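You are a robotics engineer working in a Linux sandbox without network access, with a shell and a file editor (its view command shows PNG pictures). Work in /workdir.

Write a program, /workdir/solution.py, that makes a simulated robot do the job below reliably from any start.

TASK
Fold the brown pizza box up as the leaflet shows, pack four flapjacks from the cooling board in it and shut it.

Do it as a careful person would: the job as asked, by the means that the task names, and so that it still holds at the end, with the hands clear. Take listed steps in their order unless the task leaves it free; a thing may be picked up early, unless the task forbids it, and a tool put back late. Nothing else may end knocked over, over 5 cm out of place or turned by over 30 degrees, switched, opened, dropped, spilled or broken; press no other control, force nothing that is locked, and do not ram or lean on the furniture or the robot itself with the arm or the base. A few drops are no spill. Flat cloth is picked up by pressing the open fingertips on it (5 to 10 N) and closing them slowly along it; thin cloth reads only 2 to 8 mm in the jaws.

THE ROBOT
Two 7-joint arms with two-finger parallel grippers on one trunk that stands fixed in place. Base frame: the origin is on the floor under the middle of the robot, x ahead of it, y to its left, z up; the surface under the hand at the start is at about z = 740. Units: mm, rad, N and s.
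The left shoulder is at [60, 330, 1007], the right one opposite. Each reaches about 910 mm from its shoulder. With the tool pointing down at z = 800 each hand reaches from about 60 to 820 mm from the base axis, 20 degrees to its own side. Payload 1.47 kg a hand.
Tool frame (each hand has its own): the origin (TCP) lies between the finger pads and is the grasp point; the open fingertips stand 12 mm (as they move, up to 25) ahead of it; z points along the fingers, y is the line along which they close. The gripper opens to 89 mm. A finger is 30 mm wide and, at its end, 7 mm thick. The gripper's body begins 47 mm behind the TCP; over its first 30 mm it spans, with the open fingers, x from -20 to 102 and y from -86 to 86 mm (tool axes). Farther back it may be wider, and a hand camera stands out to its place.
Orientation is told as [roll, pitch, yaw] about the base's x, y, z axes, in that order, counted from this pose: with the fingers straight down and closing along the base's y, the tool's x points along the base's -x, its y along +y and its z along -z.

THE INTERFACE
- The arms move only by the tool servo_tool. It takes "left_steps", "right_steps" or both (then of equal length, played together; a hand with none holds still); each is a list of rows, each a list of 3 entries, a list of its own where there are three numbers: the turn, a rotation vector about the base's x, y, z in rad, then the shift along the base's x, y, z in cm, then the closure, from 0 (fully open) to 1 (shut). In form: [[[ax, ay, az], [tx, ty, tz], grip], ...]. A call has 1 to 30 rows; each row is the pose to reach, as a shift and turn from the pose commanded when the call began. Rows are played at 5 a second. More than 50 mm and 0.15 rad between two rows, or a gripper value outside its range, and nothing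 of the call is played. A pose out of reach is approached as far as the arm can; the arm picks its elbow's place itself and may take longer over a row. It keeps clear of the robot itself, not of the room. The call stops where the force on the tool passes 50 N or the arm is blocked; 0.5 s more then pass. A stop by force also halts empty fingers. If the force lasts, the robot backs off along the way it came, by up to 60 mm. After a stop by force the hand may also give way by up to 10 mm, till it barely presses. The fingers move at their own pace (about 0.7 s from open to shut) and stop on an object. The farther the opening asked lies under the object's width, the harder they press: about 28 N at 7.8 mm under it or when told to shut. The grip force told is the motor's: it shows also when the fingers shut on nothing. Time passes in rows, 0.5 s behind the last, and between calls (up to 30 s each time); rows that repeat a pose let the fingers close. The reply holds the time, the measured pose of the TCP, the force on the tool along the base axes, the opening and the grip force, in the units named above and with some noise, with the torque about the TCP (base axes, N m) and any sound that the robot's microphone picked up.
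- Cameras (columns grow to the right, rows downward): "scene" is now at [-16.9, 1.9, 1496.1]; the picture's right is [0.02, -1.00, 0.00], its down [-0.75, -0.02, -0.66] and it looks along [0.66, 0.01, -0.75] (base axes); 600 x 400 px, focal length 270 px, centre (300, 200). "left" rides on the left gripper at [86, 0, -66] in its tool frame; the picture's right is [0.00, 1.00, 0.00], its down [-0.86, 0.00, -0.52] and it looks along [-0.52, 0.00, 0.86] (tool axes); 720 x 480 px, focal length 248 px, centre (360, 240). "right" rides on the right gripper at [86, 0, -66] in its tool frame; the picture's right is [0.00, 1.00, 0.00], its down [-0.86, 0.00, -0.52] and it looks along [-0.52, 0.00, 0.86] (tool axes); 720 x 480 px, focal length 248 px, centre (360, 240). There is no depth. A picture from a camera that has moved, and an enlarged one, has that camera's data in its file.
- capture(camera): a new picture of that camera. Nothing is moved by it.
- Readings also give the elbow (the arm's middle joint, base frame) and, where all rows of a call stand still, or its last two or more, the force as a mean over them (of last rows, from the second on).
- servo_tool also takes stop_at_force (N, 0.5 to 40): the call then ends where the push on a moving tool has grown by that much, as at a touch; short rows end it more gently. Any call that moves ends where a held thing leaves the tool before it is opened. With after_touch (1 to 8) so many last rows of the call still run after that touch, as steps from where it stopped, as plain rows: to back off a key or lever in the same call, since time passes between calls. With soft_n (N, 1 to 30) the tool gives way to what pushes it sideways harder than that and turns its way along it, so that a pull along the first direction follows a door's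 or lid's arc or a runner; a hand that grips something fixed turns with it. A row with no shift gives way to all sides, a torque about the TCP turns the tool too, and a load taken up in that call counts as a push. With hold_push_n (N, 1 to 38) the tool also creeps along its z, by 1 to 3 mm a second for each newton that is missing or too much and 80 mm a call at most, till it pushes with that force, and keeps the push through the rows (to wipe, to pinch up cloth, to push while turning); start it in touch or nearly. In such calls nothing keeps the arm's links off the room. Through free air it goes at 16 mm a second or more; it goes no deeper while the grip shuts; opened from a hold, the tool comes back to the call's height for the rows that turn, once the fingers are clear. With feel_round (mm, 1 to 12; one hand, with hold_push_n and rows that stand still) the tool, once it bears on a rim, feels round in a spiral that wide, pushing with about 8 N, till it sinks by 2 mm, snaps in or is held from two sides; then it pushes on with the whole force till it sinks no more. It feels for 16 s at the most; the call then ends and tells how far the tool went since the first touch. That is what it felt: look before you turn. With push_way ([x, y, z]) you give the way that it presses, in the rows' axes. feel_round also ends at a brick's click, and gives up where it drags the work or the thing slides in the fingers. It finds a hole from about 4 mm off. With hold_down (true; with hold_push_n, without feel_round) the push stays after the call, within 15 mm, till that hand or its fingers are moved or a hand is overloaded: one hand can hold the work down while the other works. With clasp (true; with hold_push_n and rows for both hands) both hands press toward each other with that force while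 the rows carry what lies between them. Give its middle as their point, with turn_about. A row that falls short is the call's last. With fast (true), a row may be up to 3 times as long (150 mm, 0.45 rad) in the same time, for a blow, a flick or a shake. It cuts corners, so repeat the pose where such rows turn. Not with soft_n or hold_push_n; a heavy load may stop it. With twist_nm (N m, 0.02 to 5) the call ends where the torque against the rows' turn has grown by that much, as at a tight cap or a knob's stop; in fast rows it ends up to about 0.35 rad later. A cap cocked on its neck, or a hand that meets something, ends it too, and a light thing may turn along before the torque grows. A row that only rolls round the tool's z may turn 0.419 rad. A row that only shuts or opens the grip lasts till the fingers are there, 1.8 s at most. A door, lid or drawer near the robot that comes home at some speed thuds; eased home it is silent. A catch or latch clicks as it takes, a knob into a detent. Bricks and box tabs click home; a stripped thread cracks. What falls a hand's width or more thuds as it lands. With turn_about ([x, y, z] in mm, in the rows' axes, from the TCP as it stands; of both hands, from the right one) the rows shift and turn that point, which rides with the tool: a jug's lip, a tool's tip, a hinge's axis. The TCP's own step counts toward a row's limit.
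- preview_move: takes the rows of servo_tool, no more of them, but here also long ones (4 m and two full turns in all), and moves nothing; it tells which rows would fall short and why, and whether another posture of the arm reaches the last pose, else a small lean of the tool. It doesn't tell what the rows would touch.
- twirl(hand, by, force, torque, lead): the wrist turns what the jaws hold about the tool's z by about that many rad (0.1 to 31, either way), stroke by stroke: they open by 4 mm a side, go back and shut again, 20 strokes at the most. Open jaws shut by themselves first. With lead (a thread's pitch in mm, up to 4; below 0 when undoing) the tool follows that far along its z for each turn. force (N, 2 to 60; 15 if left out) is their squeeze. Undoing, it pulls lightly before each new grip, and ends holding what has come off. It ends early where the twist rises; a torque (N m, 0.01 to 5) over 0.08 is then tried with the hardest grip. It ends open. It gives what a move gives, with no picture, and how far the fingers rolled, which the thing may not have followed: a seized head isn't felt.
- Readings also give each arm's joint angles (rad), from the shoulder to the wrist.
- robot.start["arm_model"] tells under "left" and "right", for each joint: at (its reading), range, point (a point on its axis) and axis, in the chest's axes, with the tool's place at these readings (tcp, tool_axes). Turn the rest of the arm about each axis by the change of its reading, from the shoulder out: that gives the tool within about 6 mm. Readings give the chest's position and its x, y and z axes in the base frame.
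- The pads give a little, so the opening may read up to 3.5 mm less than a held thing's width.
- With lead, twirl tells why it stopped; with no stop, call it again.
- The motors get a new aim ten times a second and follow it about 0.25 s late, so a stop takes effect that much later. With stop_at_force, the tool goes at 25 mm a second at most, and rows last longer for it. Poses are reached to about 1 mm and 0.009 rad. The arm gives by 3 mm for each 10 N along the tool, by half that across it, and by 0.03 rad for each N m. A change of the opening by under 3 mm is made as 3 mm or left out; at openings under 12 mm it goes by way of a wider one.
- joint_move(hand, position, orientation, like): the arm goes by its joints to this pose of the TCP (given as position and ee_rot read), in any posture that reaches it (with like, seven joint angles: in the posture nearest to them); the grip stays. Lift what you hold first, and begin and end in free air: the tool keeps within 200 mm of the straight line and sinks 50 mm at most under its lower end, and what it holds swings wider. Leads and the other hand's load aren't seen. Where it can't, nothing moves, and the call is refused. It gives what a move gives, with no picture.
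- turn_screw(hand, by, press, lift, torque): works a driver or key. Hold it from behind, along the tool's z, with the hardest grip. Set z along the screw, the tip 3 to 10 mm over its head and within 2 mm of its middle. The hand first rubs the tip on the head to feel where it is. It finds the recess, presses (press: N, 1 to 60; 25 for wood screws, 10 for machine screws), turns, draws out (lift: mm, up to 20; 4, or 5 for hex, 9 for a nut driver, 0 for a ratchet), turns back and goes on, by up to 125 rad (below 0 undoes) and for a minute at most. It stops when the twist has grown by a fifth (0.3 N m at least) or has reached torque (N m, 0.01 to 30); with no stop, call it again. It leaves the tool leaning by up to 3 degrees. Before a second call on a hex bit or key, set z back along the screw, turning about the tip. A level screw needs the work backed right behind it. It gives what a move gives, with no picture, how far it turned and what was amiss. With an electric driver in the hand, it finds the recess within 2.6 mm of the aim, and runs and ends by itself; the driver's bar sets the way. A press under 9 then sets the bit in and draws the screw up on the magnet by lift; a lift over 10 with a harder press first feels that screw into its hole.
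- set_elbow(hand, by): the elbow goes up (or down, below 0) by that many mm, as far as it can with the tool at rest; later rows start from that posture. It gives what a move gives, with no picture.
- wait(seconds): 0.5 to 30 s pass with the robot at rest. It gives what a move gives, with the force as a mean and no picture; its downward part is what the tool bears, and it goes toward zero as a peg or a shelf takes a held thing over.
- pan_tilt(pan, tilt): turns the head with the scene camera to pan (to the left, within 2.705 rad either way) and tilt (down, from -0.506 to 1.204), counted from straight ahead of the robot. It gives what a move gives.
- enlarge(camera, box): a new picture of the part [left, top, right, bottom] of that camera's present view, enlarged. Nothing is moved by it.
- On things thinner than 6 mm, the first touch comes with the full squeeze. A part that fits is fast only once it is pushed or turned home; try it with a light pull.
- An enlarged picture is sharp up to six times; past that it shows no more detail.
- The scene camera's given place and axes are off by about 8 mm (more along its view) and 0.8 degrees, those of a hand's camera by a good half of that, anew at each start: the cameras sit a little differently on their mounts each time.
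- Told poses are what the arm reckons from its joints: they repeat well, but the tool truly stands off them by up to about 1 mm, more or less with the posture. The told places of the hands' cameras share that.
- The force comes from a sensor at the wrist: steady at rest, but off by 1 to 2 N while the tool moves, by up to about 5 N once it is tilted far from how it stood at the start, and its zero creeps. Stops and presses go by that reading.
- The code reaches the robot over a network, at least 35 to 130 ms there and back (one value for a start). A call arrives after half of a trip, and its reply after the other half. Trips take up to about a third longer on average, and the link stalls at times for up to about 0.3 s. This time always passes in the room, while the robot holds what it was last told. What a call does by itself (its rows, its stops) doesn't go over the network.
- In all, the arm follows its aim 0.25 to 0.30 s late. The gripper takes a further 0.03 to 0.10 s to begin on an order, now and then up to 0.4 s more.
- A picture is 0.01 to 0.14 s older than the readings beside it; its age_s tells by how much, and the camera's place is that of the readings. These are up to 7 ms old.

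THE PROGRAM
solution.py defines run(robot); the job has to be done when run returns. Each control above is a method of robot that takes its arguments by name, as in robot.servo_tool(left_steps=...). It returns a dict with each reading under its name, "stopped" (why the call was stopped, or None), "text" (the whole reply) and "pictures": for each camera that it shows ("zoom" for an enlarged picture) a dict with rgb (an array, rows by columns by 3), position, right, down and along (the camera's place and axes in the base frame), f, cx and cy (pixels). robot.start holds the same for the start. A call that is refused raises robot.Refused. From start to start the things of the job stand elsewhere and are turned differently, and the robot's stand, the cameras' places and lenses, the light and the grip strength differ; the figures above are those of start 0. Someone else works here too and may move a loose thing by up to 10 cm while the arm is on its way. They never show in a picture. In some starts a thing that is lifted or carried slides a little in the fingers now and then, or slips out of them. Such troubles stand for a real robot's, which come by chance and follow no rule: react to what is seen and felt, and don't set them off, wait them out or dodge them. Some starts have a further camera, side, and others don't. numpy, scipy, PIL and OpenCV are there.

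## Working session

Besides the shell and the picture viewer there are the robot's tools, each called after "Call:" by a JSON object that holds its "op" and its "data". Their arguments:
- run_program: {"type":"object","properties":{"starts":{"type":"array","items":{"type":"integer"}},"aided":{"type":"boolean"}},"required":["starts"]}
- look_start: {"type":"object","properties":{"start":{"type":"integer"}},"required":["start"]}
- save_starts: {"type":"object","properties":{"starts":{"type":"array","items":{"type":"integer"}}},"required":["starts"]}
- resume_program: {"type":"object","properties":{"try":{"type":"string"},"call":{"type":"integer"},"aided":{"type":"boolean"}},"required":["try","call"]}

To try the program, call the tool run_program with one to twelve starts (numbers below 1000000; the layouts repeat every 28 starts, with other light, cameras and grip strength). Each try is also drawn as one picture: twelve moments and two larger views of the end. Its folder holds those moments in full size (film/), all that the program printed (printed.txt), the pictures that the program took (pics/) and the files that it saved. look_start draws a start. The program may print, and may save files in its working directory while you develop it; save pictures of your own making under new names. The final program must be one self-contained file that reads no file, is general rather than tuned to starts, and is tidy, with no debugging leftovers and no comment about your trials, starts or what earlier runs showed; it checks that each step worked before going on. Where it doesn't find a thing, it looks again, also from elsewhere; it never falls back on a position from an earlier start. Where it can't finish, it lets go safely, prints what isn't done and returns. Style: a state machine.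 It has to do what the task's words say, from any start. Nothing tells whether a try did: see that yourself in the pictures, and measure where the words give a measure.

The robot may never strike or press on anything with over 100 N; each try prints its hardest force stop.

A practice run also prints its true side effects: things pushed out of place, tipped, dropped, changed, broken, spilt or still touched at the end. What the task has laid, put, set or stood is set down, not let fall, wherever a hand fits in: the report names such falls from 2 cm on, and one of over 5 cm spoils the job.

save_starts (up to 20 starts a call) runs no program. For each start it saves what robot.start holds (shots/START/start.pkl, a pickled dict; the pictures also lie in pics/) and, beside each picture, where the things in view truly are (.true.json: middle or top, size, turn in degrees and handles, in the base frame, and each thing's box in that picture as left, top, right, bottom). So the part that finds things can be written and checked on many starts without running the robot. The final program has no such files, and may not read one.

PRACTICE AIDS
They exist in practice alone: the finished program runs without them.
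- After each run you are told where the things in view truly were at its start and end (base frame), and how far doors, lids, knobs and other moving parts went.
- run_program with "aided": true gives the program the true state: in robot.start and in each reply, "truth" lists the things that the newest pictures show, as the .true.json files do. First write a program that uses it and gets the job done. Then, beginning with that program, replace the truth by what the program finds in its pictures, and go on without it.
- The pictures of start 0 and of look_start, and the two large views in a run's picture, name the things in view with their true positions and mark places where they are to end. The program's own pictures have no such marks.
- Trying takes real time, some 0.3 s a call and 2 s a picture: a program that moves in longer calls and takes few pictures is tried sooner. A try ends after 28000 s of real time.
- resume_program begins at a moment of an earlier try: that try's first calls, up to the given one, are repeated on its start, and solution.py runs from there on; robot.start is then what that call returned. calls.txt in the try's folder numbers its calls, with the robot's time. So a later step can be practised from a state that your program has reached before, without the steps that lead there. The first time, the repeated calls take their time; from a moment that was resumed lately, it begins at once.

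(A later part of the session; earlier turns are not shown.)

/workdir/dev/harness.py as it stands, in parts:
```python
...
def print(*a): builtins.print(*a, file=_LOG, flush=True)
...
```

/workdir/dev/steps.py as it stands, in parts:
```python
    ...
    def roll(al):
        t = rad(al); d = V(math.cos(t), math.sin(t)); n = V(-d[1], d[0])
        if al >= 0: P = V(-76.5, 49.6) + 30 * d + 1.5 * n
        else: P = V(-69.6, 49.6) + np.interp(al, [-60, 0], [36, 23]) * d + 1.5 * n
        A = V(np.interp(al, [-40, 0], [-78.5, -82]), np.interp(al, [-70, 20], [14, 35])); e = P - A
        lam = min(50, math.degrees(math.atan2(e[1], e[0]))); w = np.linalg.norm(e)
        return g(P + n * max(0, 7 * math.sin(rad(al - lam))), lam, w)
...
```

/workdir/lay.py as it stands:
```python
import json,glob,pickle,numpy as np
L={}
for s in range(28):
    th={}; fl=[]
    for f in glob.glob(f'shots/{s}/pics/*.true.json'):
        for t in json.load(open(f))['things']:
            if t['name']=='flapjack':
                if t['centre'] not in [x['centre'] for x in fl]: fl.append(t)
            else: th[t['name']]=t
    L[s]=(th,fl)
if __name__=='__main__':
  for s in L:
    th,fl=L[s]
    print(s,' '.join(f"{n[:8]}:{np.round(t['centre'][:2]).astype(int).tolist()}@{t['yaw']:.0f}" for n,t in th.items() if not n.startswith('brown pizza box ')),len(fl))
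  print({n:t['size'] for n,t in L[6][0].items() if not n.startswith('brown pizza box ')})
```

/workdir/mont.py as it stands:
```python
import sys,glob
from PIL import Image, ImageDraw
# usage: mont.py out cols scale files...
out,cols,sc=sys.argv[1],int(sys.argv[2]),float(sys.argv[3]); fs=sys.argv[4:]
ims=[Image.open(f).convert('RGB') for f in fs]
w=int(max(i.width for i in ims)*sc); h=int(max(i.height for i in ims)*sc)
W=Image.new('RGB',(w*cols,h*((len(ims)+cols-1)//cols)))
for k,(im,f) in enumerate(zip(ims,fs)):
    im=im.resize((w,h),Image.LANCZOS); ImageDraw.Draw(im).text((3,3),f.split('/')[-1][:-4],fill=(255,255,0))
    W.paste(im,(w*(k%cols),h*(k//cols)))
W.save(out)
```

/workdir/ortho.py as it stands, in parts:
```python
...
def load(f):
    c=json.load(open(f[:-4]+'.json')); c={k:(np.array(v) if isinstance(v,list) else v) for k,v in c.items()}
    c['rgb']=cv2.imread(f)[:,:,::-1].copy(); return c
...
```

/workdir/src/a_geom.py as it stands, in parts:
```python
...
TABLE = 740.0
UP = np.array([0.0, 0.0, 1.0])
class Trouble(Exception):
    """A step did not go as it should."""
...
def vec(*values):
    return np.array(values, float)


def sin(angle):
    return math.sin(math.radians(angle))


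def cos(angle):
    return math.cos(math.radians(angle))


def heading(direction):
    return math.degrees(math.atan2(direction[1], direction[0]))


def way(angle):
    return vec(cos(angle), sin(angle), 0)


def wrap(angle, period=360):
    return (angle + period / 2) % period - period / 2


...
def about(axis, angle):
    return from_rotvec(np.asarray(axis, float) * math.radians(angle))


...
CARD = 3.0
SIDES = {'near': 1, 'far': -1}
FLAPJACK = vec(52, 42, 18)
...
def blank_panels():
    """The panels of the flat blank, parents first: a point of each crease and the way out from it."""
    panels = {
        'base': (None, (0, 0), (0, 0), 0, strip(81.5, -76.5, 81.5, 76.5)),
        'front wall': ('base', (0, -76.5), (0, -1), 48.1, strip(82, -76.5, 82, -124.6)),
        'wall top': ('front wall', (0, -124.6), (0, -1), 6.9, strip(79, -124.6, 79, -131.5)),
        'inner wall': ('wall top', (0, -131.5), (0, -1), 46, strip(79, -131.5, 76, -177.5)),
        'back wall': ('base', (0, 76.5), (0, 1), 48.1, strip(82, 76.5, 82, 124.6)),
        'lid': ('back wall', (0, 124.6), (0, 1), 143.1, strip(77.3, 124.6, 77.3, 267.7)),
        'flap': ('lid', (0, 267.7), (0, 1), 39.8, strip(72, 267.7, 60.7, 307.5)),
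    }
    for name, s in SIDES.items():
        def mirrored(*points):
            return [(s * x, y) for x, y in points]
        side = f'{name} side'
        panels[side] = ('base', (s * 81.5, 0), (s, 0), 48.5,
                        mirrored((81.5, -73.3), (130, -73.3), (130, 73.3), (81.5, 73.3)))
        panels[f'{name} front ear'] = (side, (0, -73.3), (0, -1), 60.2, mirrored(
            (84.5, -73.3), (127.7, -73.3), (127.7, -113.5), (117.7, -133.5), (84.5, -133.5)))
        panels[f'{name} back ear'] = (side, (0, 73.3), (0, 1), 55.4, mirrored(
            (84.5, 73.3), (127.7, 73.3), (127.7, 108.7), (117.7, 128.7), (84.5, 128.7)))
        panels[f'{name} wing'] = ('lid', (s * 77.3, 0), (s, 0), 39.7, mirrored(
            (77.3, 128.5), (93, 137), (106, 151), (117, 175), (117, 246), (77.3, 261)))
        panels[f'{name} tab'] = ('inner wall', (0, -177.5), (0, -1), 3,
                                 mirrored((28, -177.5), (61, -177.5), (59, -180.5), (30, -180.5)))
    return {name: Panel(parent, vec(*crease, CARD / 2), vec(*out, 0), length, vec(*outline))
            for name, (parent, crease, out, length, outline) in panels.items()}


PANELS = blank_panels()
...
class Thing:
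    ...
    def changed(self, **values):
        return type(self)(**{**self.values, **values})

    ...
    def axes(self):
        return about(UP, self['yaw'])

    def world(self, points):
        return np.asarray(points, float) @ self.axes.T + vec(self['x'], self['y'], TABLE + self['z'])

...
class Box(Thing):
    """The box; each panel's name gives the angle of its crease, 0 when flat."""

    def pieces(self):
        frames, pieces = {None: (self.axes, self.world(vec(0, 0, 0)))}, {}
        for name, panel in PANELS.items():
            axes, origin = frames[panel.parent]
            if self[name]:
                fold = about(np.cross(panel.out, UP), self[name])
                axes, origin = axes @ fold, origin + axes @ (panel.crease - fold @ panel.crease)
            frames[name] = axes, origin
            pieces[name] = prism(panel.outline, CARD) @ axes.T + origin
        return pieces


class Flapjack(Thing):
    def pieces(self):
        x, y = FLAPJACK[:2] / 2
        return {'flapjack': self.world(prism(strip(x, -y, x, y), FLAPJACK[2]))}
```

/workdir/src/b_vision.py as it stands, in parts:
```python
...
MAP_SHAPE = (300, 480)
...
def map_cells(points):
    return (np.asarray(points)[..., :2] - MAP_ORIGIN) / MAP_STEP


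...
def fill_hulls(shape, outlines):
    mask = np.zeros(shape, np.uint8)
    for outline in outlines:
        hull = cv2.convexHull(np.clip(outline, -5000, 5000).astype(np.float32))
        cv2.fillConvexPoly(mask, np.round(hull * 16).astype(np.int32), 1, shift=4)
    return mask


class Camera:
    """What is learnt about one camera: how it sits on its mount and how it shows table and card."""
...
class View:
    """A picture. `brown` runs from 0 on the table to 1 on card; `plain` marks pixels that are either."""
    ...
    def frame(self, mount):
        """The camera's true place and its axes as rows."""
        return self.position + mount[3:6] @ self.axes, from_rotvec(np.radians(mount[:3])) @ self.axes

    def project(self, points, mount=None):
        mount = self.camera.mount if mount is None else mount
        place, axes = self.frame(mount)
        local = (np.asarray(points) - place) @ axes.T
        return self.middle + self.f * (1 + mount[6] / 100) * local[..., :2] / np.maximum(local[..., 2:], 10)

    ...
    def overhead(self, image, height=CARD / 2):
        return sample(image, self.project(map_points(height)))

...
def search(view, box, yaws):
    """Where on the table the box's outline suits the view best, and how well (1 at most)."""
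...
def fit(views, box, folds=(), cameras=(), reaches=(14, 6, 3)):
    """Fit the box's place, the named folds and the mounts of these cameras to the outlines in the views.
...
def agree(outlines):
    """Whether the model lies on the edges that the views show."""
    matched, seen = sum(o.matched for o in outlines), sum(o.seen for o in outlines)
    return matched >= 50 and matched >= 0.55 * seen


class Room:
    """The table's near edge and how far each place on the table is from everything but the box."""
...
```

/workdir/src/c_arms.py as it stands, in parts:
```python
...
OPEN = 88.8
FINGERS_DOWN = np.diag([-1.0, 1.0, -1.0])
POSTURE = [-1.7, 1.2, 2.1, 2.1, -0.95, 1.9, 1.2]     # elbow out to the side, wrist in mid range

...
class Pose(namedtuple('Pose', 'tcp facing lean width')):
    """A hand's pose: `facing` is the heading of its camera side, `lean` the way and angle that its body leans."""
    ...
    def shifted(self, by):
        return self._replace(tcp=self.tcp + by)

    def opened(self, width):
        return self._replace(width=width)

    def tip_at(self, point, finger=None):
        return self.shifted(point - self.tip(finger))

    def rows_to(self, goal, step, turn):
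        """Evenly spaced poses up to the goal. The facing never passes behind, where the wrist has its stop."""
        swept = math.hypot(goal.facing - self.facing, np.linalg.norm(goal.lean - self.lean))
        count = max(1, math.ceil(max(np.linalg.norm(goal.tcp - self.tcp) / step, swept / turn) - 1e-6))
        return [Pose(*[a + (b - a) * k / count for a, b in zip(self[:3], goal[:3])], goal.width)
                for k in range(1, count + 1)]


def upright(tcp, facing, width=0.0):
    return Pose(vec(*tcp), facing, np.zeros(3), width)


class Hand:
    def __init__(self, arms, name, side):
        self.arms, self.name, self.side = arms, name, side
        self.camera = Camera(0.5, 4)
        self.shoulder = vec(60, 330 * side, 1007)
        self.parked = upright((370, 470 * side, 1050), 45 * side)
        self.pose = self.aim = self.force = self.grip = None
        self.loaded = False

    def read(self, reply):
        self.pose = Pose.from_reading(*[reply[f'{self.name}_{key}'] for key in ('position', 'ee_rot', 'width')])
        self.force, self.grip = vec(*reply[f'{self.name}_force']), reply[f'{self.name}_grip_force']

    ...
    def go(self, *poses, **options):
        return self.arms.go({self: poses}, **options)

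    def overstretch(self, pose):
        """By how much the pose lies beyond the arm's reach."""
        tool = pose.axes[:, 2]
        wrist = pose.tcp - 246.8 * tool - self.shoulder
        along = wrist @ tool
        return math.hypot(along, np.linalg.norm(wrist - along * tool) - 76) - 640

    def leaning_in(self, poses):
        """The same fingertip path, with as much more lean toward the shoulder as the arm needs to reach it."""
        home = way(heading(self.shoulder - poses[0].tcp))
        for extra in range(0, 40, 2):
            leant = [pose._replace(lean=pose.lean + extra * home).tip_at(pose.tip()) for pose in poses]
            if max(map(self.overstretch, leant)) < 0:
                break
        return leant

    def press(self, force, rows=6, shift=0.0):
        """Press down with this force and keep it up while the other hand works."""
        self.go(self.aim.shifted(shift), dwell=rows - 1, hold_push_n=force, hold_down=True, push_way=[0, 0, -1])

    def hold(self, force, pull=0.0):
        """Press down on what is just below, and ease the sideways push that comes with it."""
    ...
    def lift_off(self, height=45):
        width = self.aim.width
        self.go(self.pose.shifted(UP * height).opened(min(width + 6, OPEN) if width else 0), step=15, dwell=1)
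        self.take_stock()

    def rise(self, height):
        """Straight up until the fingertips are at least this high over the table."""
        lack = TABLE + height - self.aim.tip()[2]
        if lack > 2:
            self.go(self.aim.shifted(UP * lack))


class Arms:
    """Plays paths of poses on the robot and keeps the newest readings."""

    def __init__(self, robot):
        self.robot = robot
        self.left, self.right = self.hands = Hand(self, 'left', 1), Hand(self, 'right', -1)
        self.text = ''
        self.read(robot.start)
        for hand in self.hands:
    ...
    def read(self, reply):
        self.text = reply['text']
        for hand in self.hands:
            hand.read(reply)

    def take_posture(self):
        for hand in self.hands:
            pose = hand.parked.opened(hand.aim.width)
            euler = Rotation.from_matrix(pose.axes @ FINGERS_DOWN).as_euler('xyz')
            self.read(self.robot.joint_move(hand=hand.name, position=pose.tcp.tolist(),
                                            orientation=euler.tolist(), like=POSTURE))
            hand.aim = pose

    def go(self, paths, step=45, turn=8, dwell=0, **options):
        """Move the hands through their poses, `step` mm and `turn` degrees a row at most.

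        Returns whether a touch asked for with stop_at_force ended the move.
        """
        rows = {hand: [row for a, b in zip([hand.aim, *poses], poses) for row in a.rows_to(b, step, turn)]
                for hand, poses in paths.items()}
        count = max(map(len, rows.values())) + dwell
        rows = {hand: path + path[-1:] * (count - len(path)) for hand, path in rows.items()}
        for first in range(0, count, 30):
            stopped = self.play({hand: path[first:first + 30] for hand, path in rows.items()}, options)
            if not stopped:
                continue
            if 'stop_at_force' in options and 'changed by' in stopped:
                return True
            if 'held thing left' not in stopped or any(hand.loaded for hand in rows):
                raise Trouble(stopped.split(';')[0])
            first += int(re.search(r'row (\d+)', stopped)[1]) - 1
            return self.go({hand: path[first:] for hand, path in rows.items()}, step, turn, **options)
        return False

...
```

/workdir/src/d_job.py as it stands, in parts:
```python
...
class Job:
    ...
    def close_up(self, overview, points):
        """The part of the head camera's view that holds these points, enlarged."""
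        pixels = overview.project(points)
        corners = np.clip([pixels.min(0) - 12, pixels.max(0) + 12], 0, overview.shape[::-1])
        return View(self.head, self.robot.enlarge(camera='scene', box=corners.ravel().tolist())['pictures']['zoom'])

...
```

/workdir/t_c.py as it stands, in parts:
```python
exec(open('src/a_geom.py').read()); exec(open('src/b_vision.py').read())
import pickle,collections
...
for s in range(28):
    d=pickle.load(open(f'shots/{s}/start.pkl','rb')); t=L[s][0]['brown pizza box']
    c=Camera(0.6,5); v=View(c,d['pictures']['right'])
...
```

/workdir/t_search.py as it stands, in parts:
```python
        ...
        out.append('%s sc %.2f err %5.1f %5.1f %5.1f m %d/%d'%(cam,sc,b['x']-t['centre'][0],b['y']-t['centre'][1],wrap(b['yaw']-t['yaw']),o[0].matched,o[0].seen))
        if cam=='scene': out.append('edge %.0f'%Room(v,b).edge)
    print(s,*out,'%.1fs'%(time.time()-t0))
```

View /tmp/m.png

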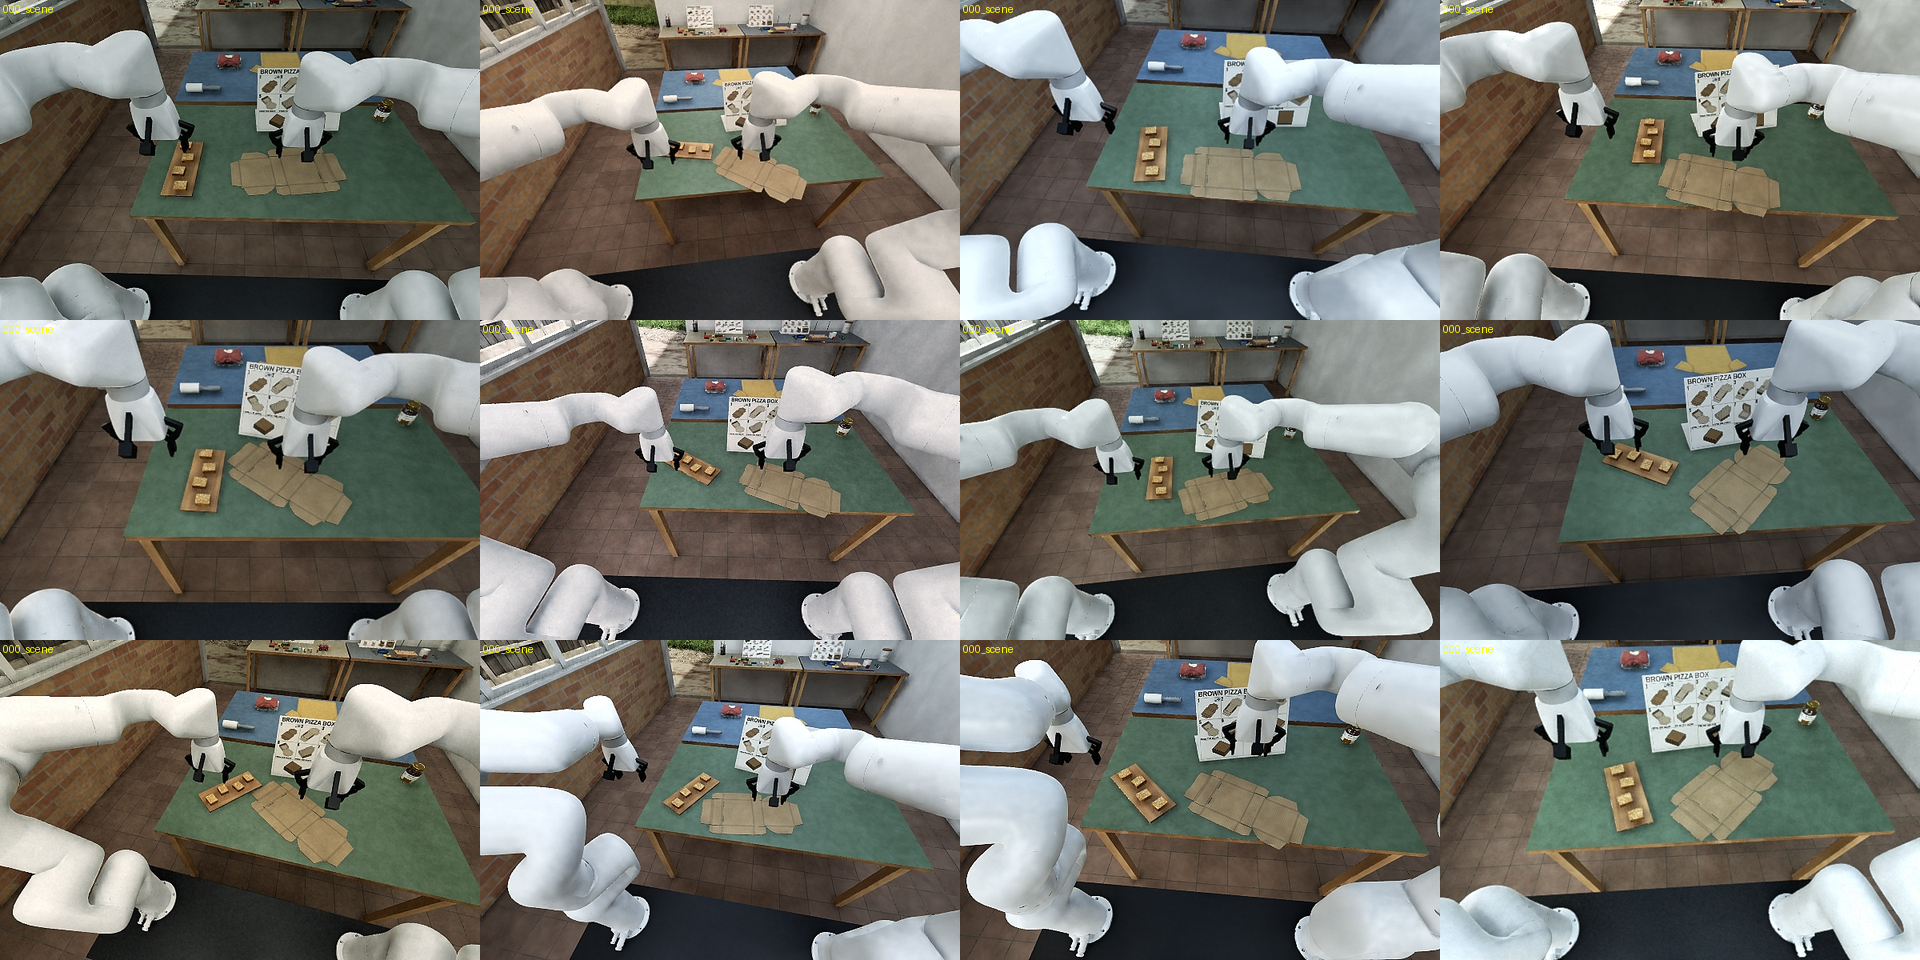

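```bash
cd /workdir; ls runs/060_start8/pics | grep png | tr '\n' ' '; rm /tmp/m.png; python3 mont.py /tmp/m.png 4 0.6 $(ls runs/060_start8/pics/*.png | grep -v 000_) $(ls runs/060_start22/pics/*scene.png | tail -1) $(ls runs/060_start1/pics/*scene.png | tail -1)
```

```text
000_left.png 000_right.png 000_scene.png 006_scene.png 007_zoom.png 009_right.png 012_right.png 014_right.png 018_left.png 021_left.png 023_left.png 027_left.png 029_left.png 
```

View /tmp/m.png

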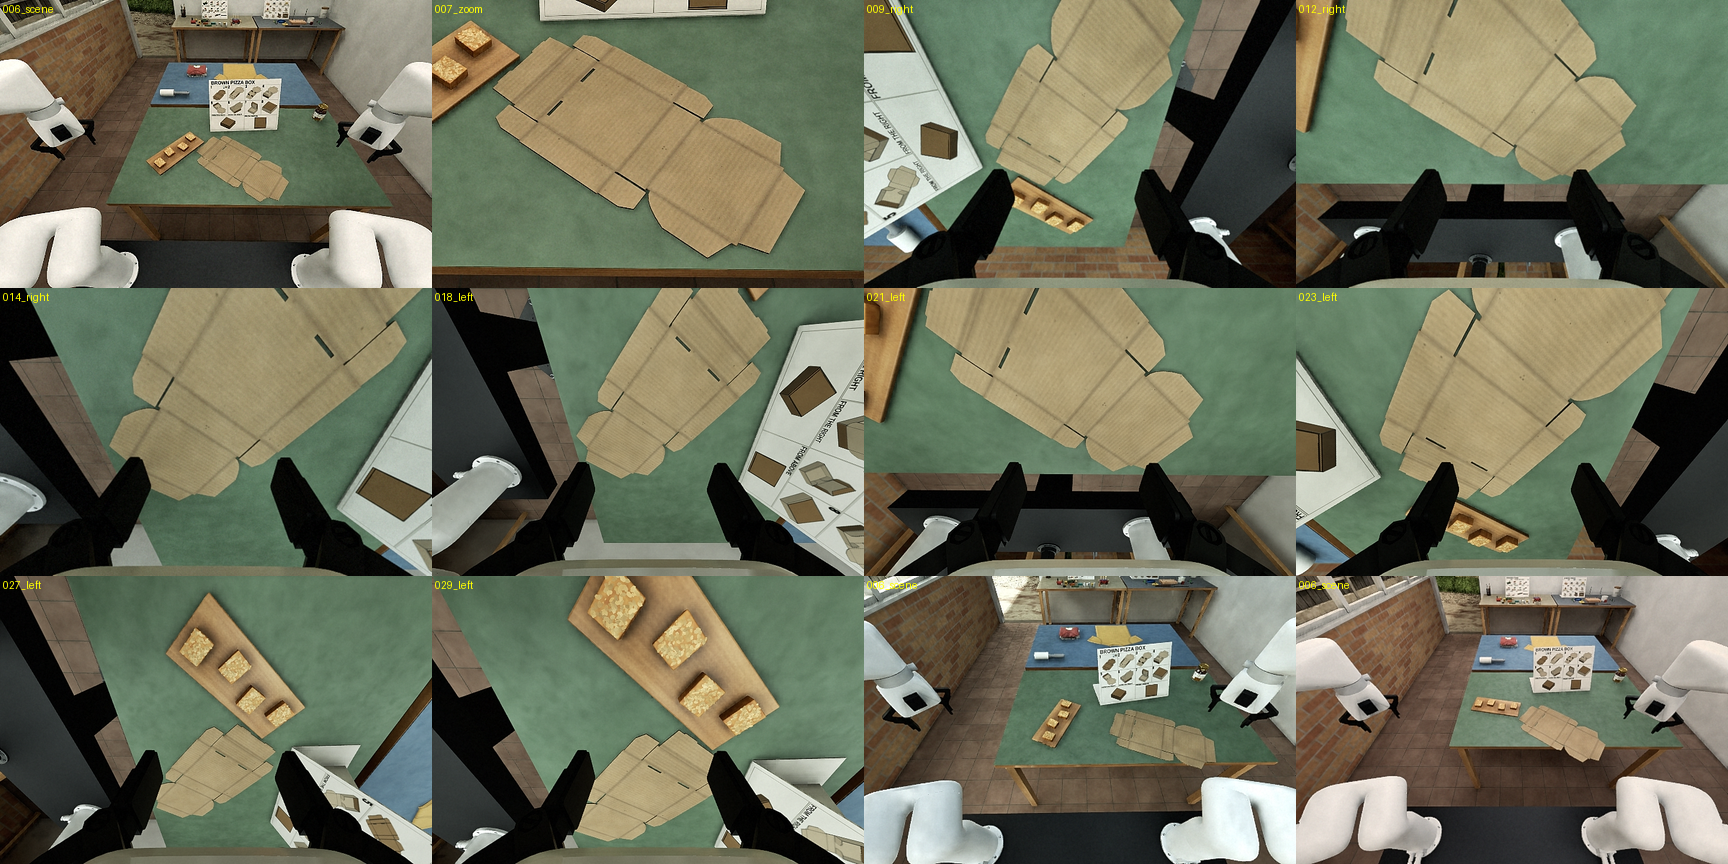

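```bash
cd /workdir; python3 - <<'E'
s=open('src/a_geom.py').read()
s=s.replace("'base': (None, (0, 0), (0, 0), 0, strip","'base': (None, (0, 76.5), (0, -1), 153, strip").replace("'back wall': ('base', (0, 76.5)","'back wall': (None, (0, 76.5)")
s=s.replace('''"""The box; each panel's name gives the angle of its crease, 0 when flat."""''','''"""The box. A panel's name gives the angle of its crease, 0 when flat; base and back wall count from the table."""''')
s=s.replace("SIDES = {'near': 1, 'far': -1}","SIDES = {'far': -1, 'near': 1}\nNEAR, BACK, FAR, FRONT = 0, 90, 180, -90        # headings in the box frame")
open('src/a_geom.py','w').write(s)
s=open('src/c_arms.py').read()
a=s.index("    def leaning_in"); b=s.index("    def press(")
s=s[:a]+'''    def within_reach(self, pose, finger=None):
        """The pose with as much more lean toward the shoulder as the arm needs to get its fingertips there."""
        home, tip = way(heading(self.shoulder - pose.tcp)), pose.tip(finger)
        for _ in range(45):
            if self.overstretch(pose) < 0:
                break
            pose = pose._replace(lean=pose.lean + home).tip_at(tip, finger)
        return pose

    def pointing(self, point, facing, lean=NO_LEAN, width=0.0, finger=None):
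        """The pose with the fingertips, or the pad that lies in the direction `finger`, at this point."""
        return self.within_reach(Pose(np.zeros(3), wrap(facing), lean, width).tip_at(point, finger), finger)

    def at(self, box, point, facing, toward=0, lean=0, width=0.0, finger=None):
        """The same with the point and all headings given in the box frame."""
        yaw = box['yaw']
        return self.pointing(box.world(point), facing + yaw, lean * way(toward + yaw), width,
                             None if finger is None else way(finger + yaw))

    def above(self, pose, height):
        """The pose raised until the fingertips are at least this high over the table."""
        return self.within_reach(pose.shifted(UP * max(0, TABLE + height - pose.tip()[2])))

    def via(self, pose, height):
        """A path to the pose that crosses at this height."""
        return [self.above(self.aim, height), self.above(pose, height), pose]

'''+s[b:]
a=s.index("    def rise("); b=s.index("class Arms")
s=s[:a].rstrip()+"\n\n\n"+s[b:]
s=s.replace("self.go(self.pose.shifted(UP * height).opened(min(width + 6, OPEN) if width else 0), step=15, dwell=1)","""lifted = self.within_reach(self.aim._replace(tcp=self.pose.tcp + UP * height))
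        self.go(lifted.opened(min(width + 6, OPEN) if width else 0), step=15, dwell=1)""")
s=s.replace("POSTURE =","NO_LEAN = np.zeros(3)\nPOSTURE =")
a=s.index("def upright("); b=s.index("class Hand")
s=s[:a]+s[b:]
s=s.replace("upright((370, 470 * side, 1050), 45 * side)","Pose(vec(370, 470 * side, 1050), 45 * side, NO_LEAN, OPEN)")
s=s.replace("            pose = hand.parked.opened(hand.aim.width)\n","            pose = hand.parked.opened(hand.aim.width)\n")
s=s.replace('''        rows = {hand: [row for a, b in zip([hand.aim, *poses], poses) for row in a.rows_to(b, step, turn)]
''','''        rows = {hand: [row for a, b in zip([hand.aim, *poses], poses) for row in a.rows_to(b, step, turn)]
''')
open('src/c_arms.py','w').write(s)
E
cat > src/d_plans.py <<'E'
# ---------------------------------------------------------------- paths

WORK_YAW = 180
HAND_ROOM = vec((-150, 20, 0), (-150, 50, 0), (-137, 222, 0), (-15, -90, 0), (15, -90, 0))
PRESS_SPOTS = {'inner wall': [(0, -155)], 'front wall': [(0, -100)], 'back wall': [(0, 100)],
               'base': [(x, y) for x in (-45, 45) for y in (-45, 45)], 'near side': [(105, 0)],
               'far side': [(-105, 0)], 'lid': [(x, y) for x in (-45, 45) for y in (160, 235)]}


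def plan_route(room, box, left_most):
    """Places through which the box is slid to where it is worked on, clear of everything else.

    That place is as far to the left as there is room, and either well inside the table or so close to its edge
    that the near side and wing stick out over it.
    """
    work_x = max(room.edge + 165, 505) if room.edge < 390 else room.edge + 98
    xs = work_x + 10 * np.arange(-16, 20)
    xs = xs[(xs > room.edge + 70) & (xs < room.edge + 300)]
    spots = np.array([(x, y) for x in xs for y in np.arange(-380, 50, 10)])
    shares = np.linspace(0, 1, 5)[:, None, None]
    outline = np.vstack([(piece + shares * (np.roll(piece, 1, 0) - piece)).reshape(-1, 3)
                         for piece in box.changed(x=0, y=0, yaw=0).pieces().values()])

    def crowding(points, yaw, wanted):
        clearance = room.clearance(spots[:, None] + (points @ about(UP, yaw).T)[:, :2]).min(1)
        return np.maximum(wanted - clearance, 0) ** 2

    turn = (WORK_YAW - box['yaw'] + 120) % 360 - 120
    yaws = box['yaw'] + turn * np.pad(np.linspace(0, 1, 2 + int(abs(turn) / 6)), 3, 'edge')
    hop = ((spots[:, None] - spots) ** 2).sum(2)
    hop = np.where(hop < 50 ** 2, hop / 50, 1e9)
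    cost, parents = ((spots - vec(box['x'], box['y'])) ** 2).sum(1) / 10, []
    for yaw in yaws:
        total = cost[:, None] + hop
        parents.append(total.argmin(0))
        overhang = room.edge + 60 - (spots[:, 0] - 60 * sin(yaw))
        cost = total.min(0) + 3 * crowding(outline, yaw, 18) + np.maximum(overhang, 0) ** 2
    cost += (spots[:, 0] - work_x) ** 2 + 4 * abs(spots[:, 1] - left_most)
    cost += 10 * crowding(np.vstack([outline, HAND_ROOM]), WORK_YAW, 28)
    route, index = [], cost.argmin()
    for yaw, parent in zip(yaws[::-1], parents[::-1]):
        route.insert(0, box.changed(x=spots[index, 0], y=spots[index, 1], yaw=yaw))
        index = parent[index]
    return route


def press_spots(arms, room, stroke):
    """The best places on the flat panels for the left and the right hand to slide the box along, if there are any."""
    box, best = stroke[0], (-math.inf, None)
    spots = [vec(*spot, 0) for name, spots in PRESS_SPOTS.items() if abs(box[name]) + abs(box[PANELS[name].parent]) < 4
             for spot in spots]
    tracks = [np.array([place.world(spot) for place in stroke]) for spot in spots]
    for left, right in itertools.permutations(range(len(spots)), 2):
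        gap = tracks[left] - tracks[right]
        stretch = max(np.linalg.norm((tracks[k] - hand.shoulder)[:, :2], axis=1).max()
                      for k, hand in zip((left, right), arms.hands))
        inset = min(tracks[left][:, 0].min(), tracks[right][:, 0].min()) - room.edge
        if np.linalg.norm(gap[0]) > 185 and gap[:, 1].min() > 90 and inset > 25 and stretch < 790:
            score = min(gap[:, 1].min(), 280) + min(inset, 60) - 2 * max(stretch - 680, 0)
            best = max(best, (score, (left, right)), key=lambda entry: entry[0])
    return best[1] and [spots[k] for k in best[1]]


class Crease:
    """Poses of a hand in the plane across a crease, u outward from it and z up. The outer pad does the work."""

    def __init__(self, hand, box, name, offset, facing):
        panel = PANELS[name]
        self.hand, self.facing, self.length = hand, facing + box['yaw'], panel.length
        self.origin = box.world((*(panel.crease[:2] + offset), 0))
        self.out = box.axes @ panel.out

    def pose(self, u, z, lean=3, width=OPEN):
        return self.hand.pointing(self.origin + u * self.out + z * UP, self.facing, lean * self.out, width, self.out)

    def arc(self, angle, radius, lean=3):
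        return self.pose(radius * cos(angle), radius * sin(angle), lean)

    def on_face(self, angle, radius, width=OPEN):
        """The pad's end on the outer face of the panel when that stands at this angle."""
        half = CARD / 2
        return self.pose(radius * cos(angle) + half * sin(angle), half + radius * sin(angle) - half * cos(angle),
                         width=width)

    def feel_table(self, u, via):
        """Touch the table beside the panel's edge and count heights from there; beyond its edge, go a little deeper."""
        self.hand.go(*self.hand.via(self.pose(u, 6), via))
        touched = self.hand.go(self.pose(u, -3.5), step=2, stop_at_force=3)
        depth = (self.hand.pose.tip(self.out) - self.origin)[2]
        if depth > 3:
            raise Trouble('a finger lands on something beside the box')
        self.origin = self.origin + UP * depth
        return touched

    def lean_on_edge(self, force, dig):
        """Slide the pad against the panel's edge; returns the u at which it pushes with this force."""
        resting, u = self.hand.force, self.length - 0.8 * force
        self.hand.go(self.pose(self.length + 4, -dig), self.pose(u, -dig), self.pose(u, 2.2), step=4, dwell=1)
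        return u - np.clip((force - (self.hand.force - resting) @ self.out) / 1.1, -3, 4)
E
cat > src/e_job.py <<'E'
# ---------------------------------------------------------------- the job

State = Enum('State', 'SURVEY ALIGN SIDES EARS FRONT RAISE_LID LID_FLAPS PACK SHUT DONE')


class Job:
    def __init__(self, robot):
        self.robot = robot
        self.arms = Arms(robot)
        self.left, self.right = self.arms.hands
        self.head = Camera(0.8, 8)
        self.box = Box()
        self.room = None

    # ---- looking

    def see(self, hand):
        return View(hand.camera, self.robot.capture(camera=hand.name)['pictures'][hand.name])

    def overview(self):
        return View(self.head, self.robot.capture(camera='scene')['pictures']['scene'])

    def close_up(self, overview, points):
        """The part of the head camera's view that holds these points, enlarged."""
        pixels = overview.project(points)
        corners = np.clip([pixels.min(0) - 12, pixels.max(0) + 12], 0, overview.shape[::-1])
        return View(self.head, self.robot.enlarge(camera='scene', box=corners.ravel().tolist())['pictures']['zoom'])

    def over(self, hand, point, facing, height):
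        """A pose from which the hand's camera has this point in its clear view."""
        tip = vec(*point[:2], TABLE + height) + way(facing) * (0.38 * height - 60)
        tip[0] = min(tip[0], self.room.edge + 220, 600)
        tip[1] = hand.side * max(hand.side * tip[1], -200)
        return hand.pointing(tip, facing, width=OPEN)

    def locate(self, *hands, folds=()):
        """Find the box anew with the cameras of these hands, from where they are."""
        views = [self.see(hand) for hand in hands]
        box, outlines = fit(views, self.box, folds)
        if not agree(outlines):
            raise Trouble('the box is not where it was')
        self.box = box
        return views

    def measure(self, views, *names):
        raise NotImplementedError

    def inspect(self, hand, spot, facing, *names):
        """Look down on the box from over this spot and measure the named folds."""
        hand.go(*hand.via(hand.at(self.box, (*spot, 130), facing, width=OPEN), 75))
        self.measure(self.locate(hand), *names)

    def survey(self):
        """Find the blank and the free table round it, and learn from the blank how the cameras sit."""
        self.arms.take_posture()
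        self.arms.read(self.robot.pan_tilt(pan=0.0, tilt=0.85))
        overview = self.overview()
        self.box, _ = fit([overview], search(overview, self.box, range(0, 360, 4))[0])
        self.room = Room(overview, self.box)
        views = [overview, self.close_up(overview, self.box.corners())]
        middle = self.box.world((0, 60, 0))
        for hand in self.right, self.left:
            for facing, aside, height in (90, 150, 190), (0, 20, 250), (-90, -110, 150):
                hand.go(self.over(hand, middle + vec(0, aside * hand.side, 0), facing * hand.side, height))
                views.append(self.see(hand))
            hand.go(hand.parked)
        self.box, outlines = fit(views, self.box, cameras=[self.head, self.left.camera, self.right.camera],
                                 reaches=(40, 14, 6, 3))
        if not all(agree([outline]) for outline in outlines[1:]):
            raise Trouble('the views of the blank do not agree')
        self.room = Room(overview, self.box)
        return State.ALIGN

    # ---- sliding the blank to its place

    def align(self):
        for _ in range(8):
            route = plan_route(self.room, self.box, -90)
            off = route[-1].world((0, 0, 0)) - self.box.world((0, 0, 0))
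            if abs(off[0]) < 9 and abs(off[1]) < 15 and abs(wrap(self.box['yaw'] - WORK_YAW)) < 4:
                return State.SIDES
            self.slide([self.box] + route)
        raise Trouble('the blank does not come to its place')

    def slide(self, route):
        """Slide the blank under both hands along as much of the route as one stroke allows."""
        while not (spots := press_spots(self.arms, self.room, route)):
            route = route[:-1]
            if len(route) < 2:
                raise Trouble('there is no place on the blank for both hands')

        def pressing(hand, place, height):
            lean = 15 * way(90 * hand.side)
            spot = spots[self.arms.hands.index(hand)]
            return hand.pointing(place.world(spot + UP * (CARD + 15 * sin(15) + height)), 90 * hand.side, lean)

        hands = self.arms.hands
        self.arms.go({hand: hand.via(pressing(hand, self.box, 70), 90) for hand in hands})
        self.locate(*hands)
        if np.linalg.norm(self.box.world((0, 60, 0)) - route[0].world((0, 60, 0))) > 15:
            return
        self.arms.go({hand: [pressing(hand, self.box, 6)] for hand in hands})
        heights = {}
        for hand in hands:
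            if not hand.go(pressing(hand, self.box, -6), step=2, stop_at_force=3):
                raise Trouble('a hand misses the blank')
            heights[hand] = hand.pose.tip()[2] - pressing(hand, self.box, 0).tip()[2] - 3
        self.arms.go({hand: [pressing(hand, self.box, heights[hand])] for hand in hands}, dwell=1)
        for place in np.array_split(route[1:], math.ceil(len(route) / 8)):
            for hand in hands:
                heights[hand] -= np.clip((9 - hand.force[2]) / 3.3, -2, 2)
            self.arms.go({hand: [pressing(hand, step, heights[hand]) for step in place] for hand in hands}, step=20)
        self.box = route[-1]
        self.arms.go({hand: [pressing(hand, self.box, 8), pressing(hand, self.box, 90)] for hand in hands})
        self.locate(*hands)

    # ---- folding the tray

    def hold_down(self, hand, spot, width, force, pull=0, lean=20):
        """Press a flat panel onto the table, the hand leaning away from the other one."""
        facing = FRONT if hand is self.left else BACK

        def pose():
            return hand.at(self.box, (*spot, CARD + 3 + 15 * sin(lean)), facing, facing, lean, width)

        hand.go(*hand.via(hand.above(pose(), 75), 85))
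        self.locate(*self.arms.hands)
        hand.go(hand.above(pose(), 50), pose(), step=25)
        hand.hold(force, pull)

    def fold_up(self, name, offset, facing, peak, seconds, width=OPEN):
        """Fold a panel that lies flat with the right hand, so far over that it springs back to where it should be."""
        hand, crease = self.right, Crease(self.right, self.box, name, offset, facing)
        length, radius = crease.length, crease.length - 10
        if self.box[name] < 20:
            on_table = crease.feel_table(length + 8, 70)
            u = crease.lean_on_edge(12.5, 0.5)
            hand.go(crease.pose(u, 2), *[crease.arc(angle, u) for angle in (11, 22, 33, 44)], step=6, dwell=3)
            if not on_table:
                crease = Crease(hand, self.box, name, offset, facing)
            hand.go(crease.pose(length + 2, 22), crease.pose(length + 5, 15), crease.pose(length + 5, 2), step=10)
        else:
            hand.go(*hand.via(crease.pose(length + 5, 2), 70))
        hand.go(crease.pose(length - 6, 2, 8), *[crease.arc(a, length - 8, 15) for a in np.linspace(15, 56, 6)], step=14)
        hand.go(crease.pose(13, radius - 4, 10, (OPEN + width) / 2),
                *[crease.on_face(angle, radius, width) for angle in np.linspace(90, peak, 6)], step=8, dwell=2)
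        for _ in range(2):
            short = crease.on_face(peak, radius, width).tcp - hand.pose.tcp
            hand.go(hand.aim.shifted(short), dwell=2)
        hand.go(hand.aim, dwell=5 * seconds)
        hand.go(*[crease.on_face(a, r, width) for a, r in ((peak - 18, radius), (100, radius + 4), (75, radius + 6))],
                crease.pose(25, 75, width=width), step=15)

    def fold_sides(self):
        for which, sign in SIDES.items():
            name = f'{which} side'
            self.right.go(*self.right.via(self.right.at(self.box, (0, 70, 130), BACK, width=OPEN), 75))
            self.hold_down(self.left, (-15 * sign, -50), 50, 37, 4 * sign * self.box.axes[:, 0])
            self.locate(self.right)
            self.fold_up(name, (0, 35), BACK, 152, 6)
            self.box = self.box.changed(**{name: 88, f'{which} front ear': -25, f'{which} back ear': -25})
            self.inspect(self.right, (0, 70), BACK, name)
            if which == 'far':
                self.left.lift_off()
        return State.EARS

    def fold_ear(self, hand, sign, end, peak):
        """Sweep a closed finger round the ear's crease."""
        def pose(angle, z=9):
            along, face = vec(-sin(angle), cos(angle)), vec(cos(angle), sin(angle))
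            x, y = vec(82, 73) + 40 * along + face * (13.5 * abs(face[0]) + 15 * abs(face[1]) + 1.5)
            return hand.at(self.box, (sign * x, end * y, z), BACK * end)

        hand.go(*hand.via(pose(-55), 75))
        hand.go(*[pose(angle) for angle in np.linspace(-30, peak, 12)], step=16, dwell=22)
        hand.go(*[pose(angle) for angle in (peak - 20, peak - 40, 100, 80, 60)], pose(60, 85), step=25)

    def fold_ears(self):
        for which, sign in SIDES.items():
            self.fold_ear(self.right, sign, 1, 166)
            self.box = self.box.changed(**{f'{which} back ear': 90})
        self.inspect(self.right, (0, 70), BACK, 'far back ear', 'near back ear')
        self.left.lift_off(60)
        self.left.go(self.left.at(self.box, (0, -130, 130), FRONT, width=OPEN))
        self.hold_down(self.right, (0, 30), 50, 30, lean=30)
        self.locate(self.left)
        for which, sign in SIDES.items():
            self.fold_ear(self.left, sign, -1, 152)
            self.box = self.box.changed(**{f'{which} front ear': 83})
        self.inspect(self.left, (0, -90), FRONT, 'far front ear', 'near front ear')
        return State.FRONT

    def raise_front(self):
        """Lift the long front panel by its edge, lightly enough that only the crease at the base gives."""
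        hand, crease = self.left, Crease(self.left, self.box, 'front wall', (0, 0), FAR)
        crease.length = length = 101
        crease.feel_table(length + 8, 70)
        u = crease.lean_on_edge(5, 0)

        def arc(angle, lean=3, deeper=0):
            radius = u - deeper - min(1.5, angle / 12)
            return crease.pose(radius * cos(angle) + 1.5 * sin(angle), 1 + u * sin(angle), lean)

        hand.go(*[arc(angle) for angle in (4, 8, 12, 15, 15, 11, 7, 4)], arc(3, deeper=-2), arc(2, deeper=-4),
                crease.pose(length + 3, 4), crease.pose(length + 3, 1), crease.pose(u, 1), step=8)
        hand.go(*[arc(a, 3 + min(a, 27), a / 6) for a in np.linspace(4, 70, 14)], step=14, dwell=6)
        hand.go(crease.pose(85, 75, 30), crease.pose(length + 12, 70, 30), step=20)
        self.box = self.box.changed(**{'front wall': 30})

    def roll_front(self):
        """Stand the front wall up, back it with one finger and roll the inner wall over with the other."""
        hand = self.left

        def pose(point, lean, width=0.0):
            return hand.at(self.box, (0, *point), FAR, FRONT, lean, width, BACK)

        def raising(angle, radius):
            return pose(vec(-76.5 - radius * cos(angle) - 7 * sin(angle), 1.5 + radius * sin(angle) - 7 * cos(angle)), 50)

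        def rolling(slope):
            along, face = vec(cos(slope), sin(slope)), vec(-sin(slope), cos(slope))
            hinge, radius = (vec(-76.5, 49.6), 30) if slope >= 0 else (vec(-69.6, 49.6), np.interp(slope, [-60, 0], [36, 23]))
            point = hinge + radius * along + 1.5 * face
            span = point - vec(np.interp(slope, [-40, 0], [-78.5, -82]), np.interp(slope, [-70, 20], [14, 35]))
            lean = min(50, heading(span))
            return pose(point + face * max(0, 7 * sin(slope - lean)), lean, np.linalg.norm(span))

        hand.go(pose((-195, 60), 45), pose((-185, 24), 50), raising(20, 85))
        hand.go(*[raising(angle, np.interp(angle, [50, 80], [85, 78])) for angle in range(30, 91, 10)], step=14)
        sag = np.zeros(3)
        for slopes in (90, 75, 60, 45), (30, 15, 0), (-10, -20), (-30, -40), (-50, -60), (-70, -80):
            hand.go(*[rolling(slope).shifted(sag) for slope in slopes], step=6, turn=4.5, dwell=1)
            if hand.force[2] > 32:
                raise Trouble('the inner wall does not roll over')
            sag = 0.7 * (rolling(slopes[-1]).tcp - hand.pose.tcp)
        hand.go(pose((-73, 14), 0), step=5, dwell=5)

    def latch(self):
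        """Press the wall top down while the pinch lets the tabs find their slots."""
        left, right = self.left, self.right
        right.lift_off(70)
        right.go(*[right.at(self.box, point, BACK, NEAR, 40) for point in ((70, 20, 100), (70, -73, 85), (66, -73, 63))])
        for force in 10, 22, 32:
            right.press(force)
        clicks = 0
        for width in 14, 18, 22, 26:
            left.go(left.aim.opened(width), dwell=2)
            clicks += self.arms.text.count('click')
            if clicks >= 2:
                break
        left.go(left.aim.opened(30), dwell=2)
        right.lift_off(50)
        right.go(right.at(self.box, (70, 60, 120), BACK, NEAR, 20, OPEN))
        left.lift_off(70)
        return clicks

    def fold_front(self):
        self.left.go(self.left.at(self.box, (0, -140, 130), FAR, width=OPEN))
        self.locate(self.left)
        self.raise_front()
        self.measure([self.see(self.left)], 'front wall')
        self.roll_front()
        self.latch()
        self.box = self.box.changed(**{name: 90 for name in ('front wall', 'wall top', 'inner wall', 'far side',
                                                             'near side', 'far front ear', 'near front ear')})
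        self.inspect(self.right, (0, 70), BACK, 'front wall')
        return State.RAISE_LID
E
rm src/d_job.py
cat > t_plan.py <<'E'
import glob,json,sys,time,pickle
for f in sorted(glob.glob('src/[a-d]_*.py')): exec(open(f).read())
from lay import L
class FH:
    def __init__(s,k): s.shoulder=vec(60,330*k,1007)
class FA: hands=(FH(1),FH(-1))
ims=[]
for s in range(28):
    fs=sorted(glob.glob(f'runs/06*_start{s}/pics/006_scene.png'))
    if fs:
        c=json.load(open(fs[0][:-4]+'.json')); c['rgb']=cv2.imread(fs[0])[:,:,::-1]
    else: c=pickle.load(open(f'shots/{s}/start.pkl','rb'))['pictures']['scene']
    if not fs and len(sys.argv)<2: continue
    v=View(Camera(.8,8),c); b,_=fit([v],search(v,Box(),range(0,360,4))[0]); room=Room(v,b); t0=time.time()
    r=plan_route(room,b,-90); dt=time.time()-t0
    im=v.overhead(np.ascontiguousarray(c['rgb']),0).copy(); im[room.distance<=0]//=2
    rest=[b]+r; st=[]
    while len(rest)>1:
        k=len(rest)
        while k>1 and not press_spots(FA,room,rest[:k]): k-=1
        if k==1: st.append('STUCK'); break
        st.append((k-1,[p[:2].astype(int).tolist() for p in press_spots(FA,room,rest[:k])])); rest=rest[k-1:]
    for p,col in [(x,(255,255,0)) for x in r[::4]]+[(r[-1],(255,0,0))]:
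        cs,_=cv2.findContours(fill_hulls(MAP_SHAPE,[map_cells(q)[:,::-1] for q in p.pieces().values()]),cv2.RETR_EXTERNAL,cv2.CHAIN_APPROX_SIMPLE); cv2.drawContours(im,cs,-1,col,1)
    im=np.ascontiguousarray(im[::-1,::-1][50:,40:420]); cv2.putText(im,str(s),(5,20),0,0.7,(255,255,255),2); ims.append(im)
    print(s,'edge %.0f'%room.edge,'goal %.0f %.0f'%(r[-1]['x'],r[-1]['y']),'minclear %.0f'%min(room.clearance(p.corners()).min() for p in r[3:]),st,'%.1fs'%dt)
while len(ims)%5: ims.append(ims[0]*0)
cv2.imwrite('/tmp/m.png',np.vstack([np.hstack(ims[i:i+5]) for i in range(0,len(ims),5)])[:,:,::-1])
E
python3 t_plan.py
```

```text
0 edge 358 goal 524 -90 minclear 114 [(15, [[45, 160], [-105, 0]]), (13, [[105, 0], [-105, 0]]), (8, [[0, -155], [-45, 160]])] 0.9s
1 edge 458 goal 556 -200 minclear 29 [(14, [[45, -45], [-45, 160]])] 0.3s
5 edge 458 goal 556 -170 minclear 32 [(11, [[45, -45], [-45, 235]])] 0.3s
7 edge 302 goal 505 -230 minclear 27 [(14, [[0, -155], [45, 235]])] 0.4s
8 edge 290 goal 505 -90 minclear 40 [(14, [[0, -155], [-45, 235]])] 0.4s
17 edge 464 goal 562 -90 minclear 41 [(16, [[45, 45], [0, -155]]), (11, [[105, 0], [-105, 0]]), (10, [[45, -45], [-45, 160]])] 0.8s
22 edge 382 goal 548 -160 minclear 20 [(11, [[0, -155], [-45, 160]])] 0.3s
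26 edge 286 goal 505 -160 minclear 20 [(14, [[0, -155], [45, 235]])] 0.4s
```

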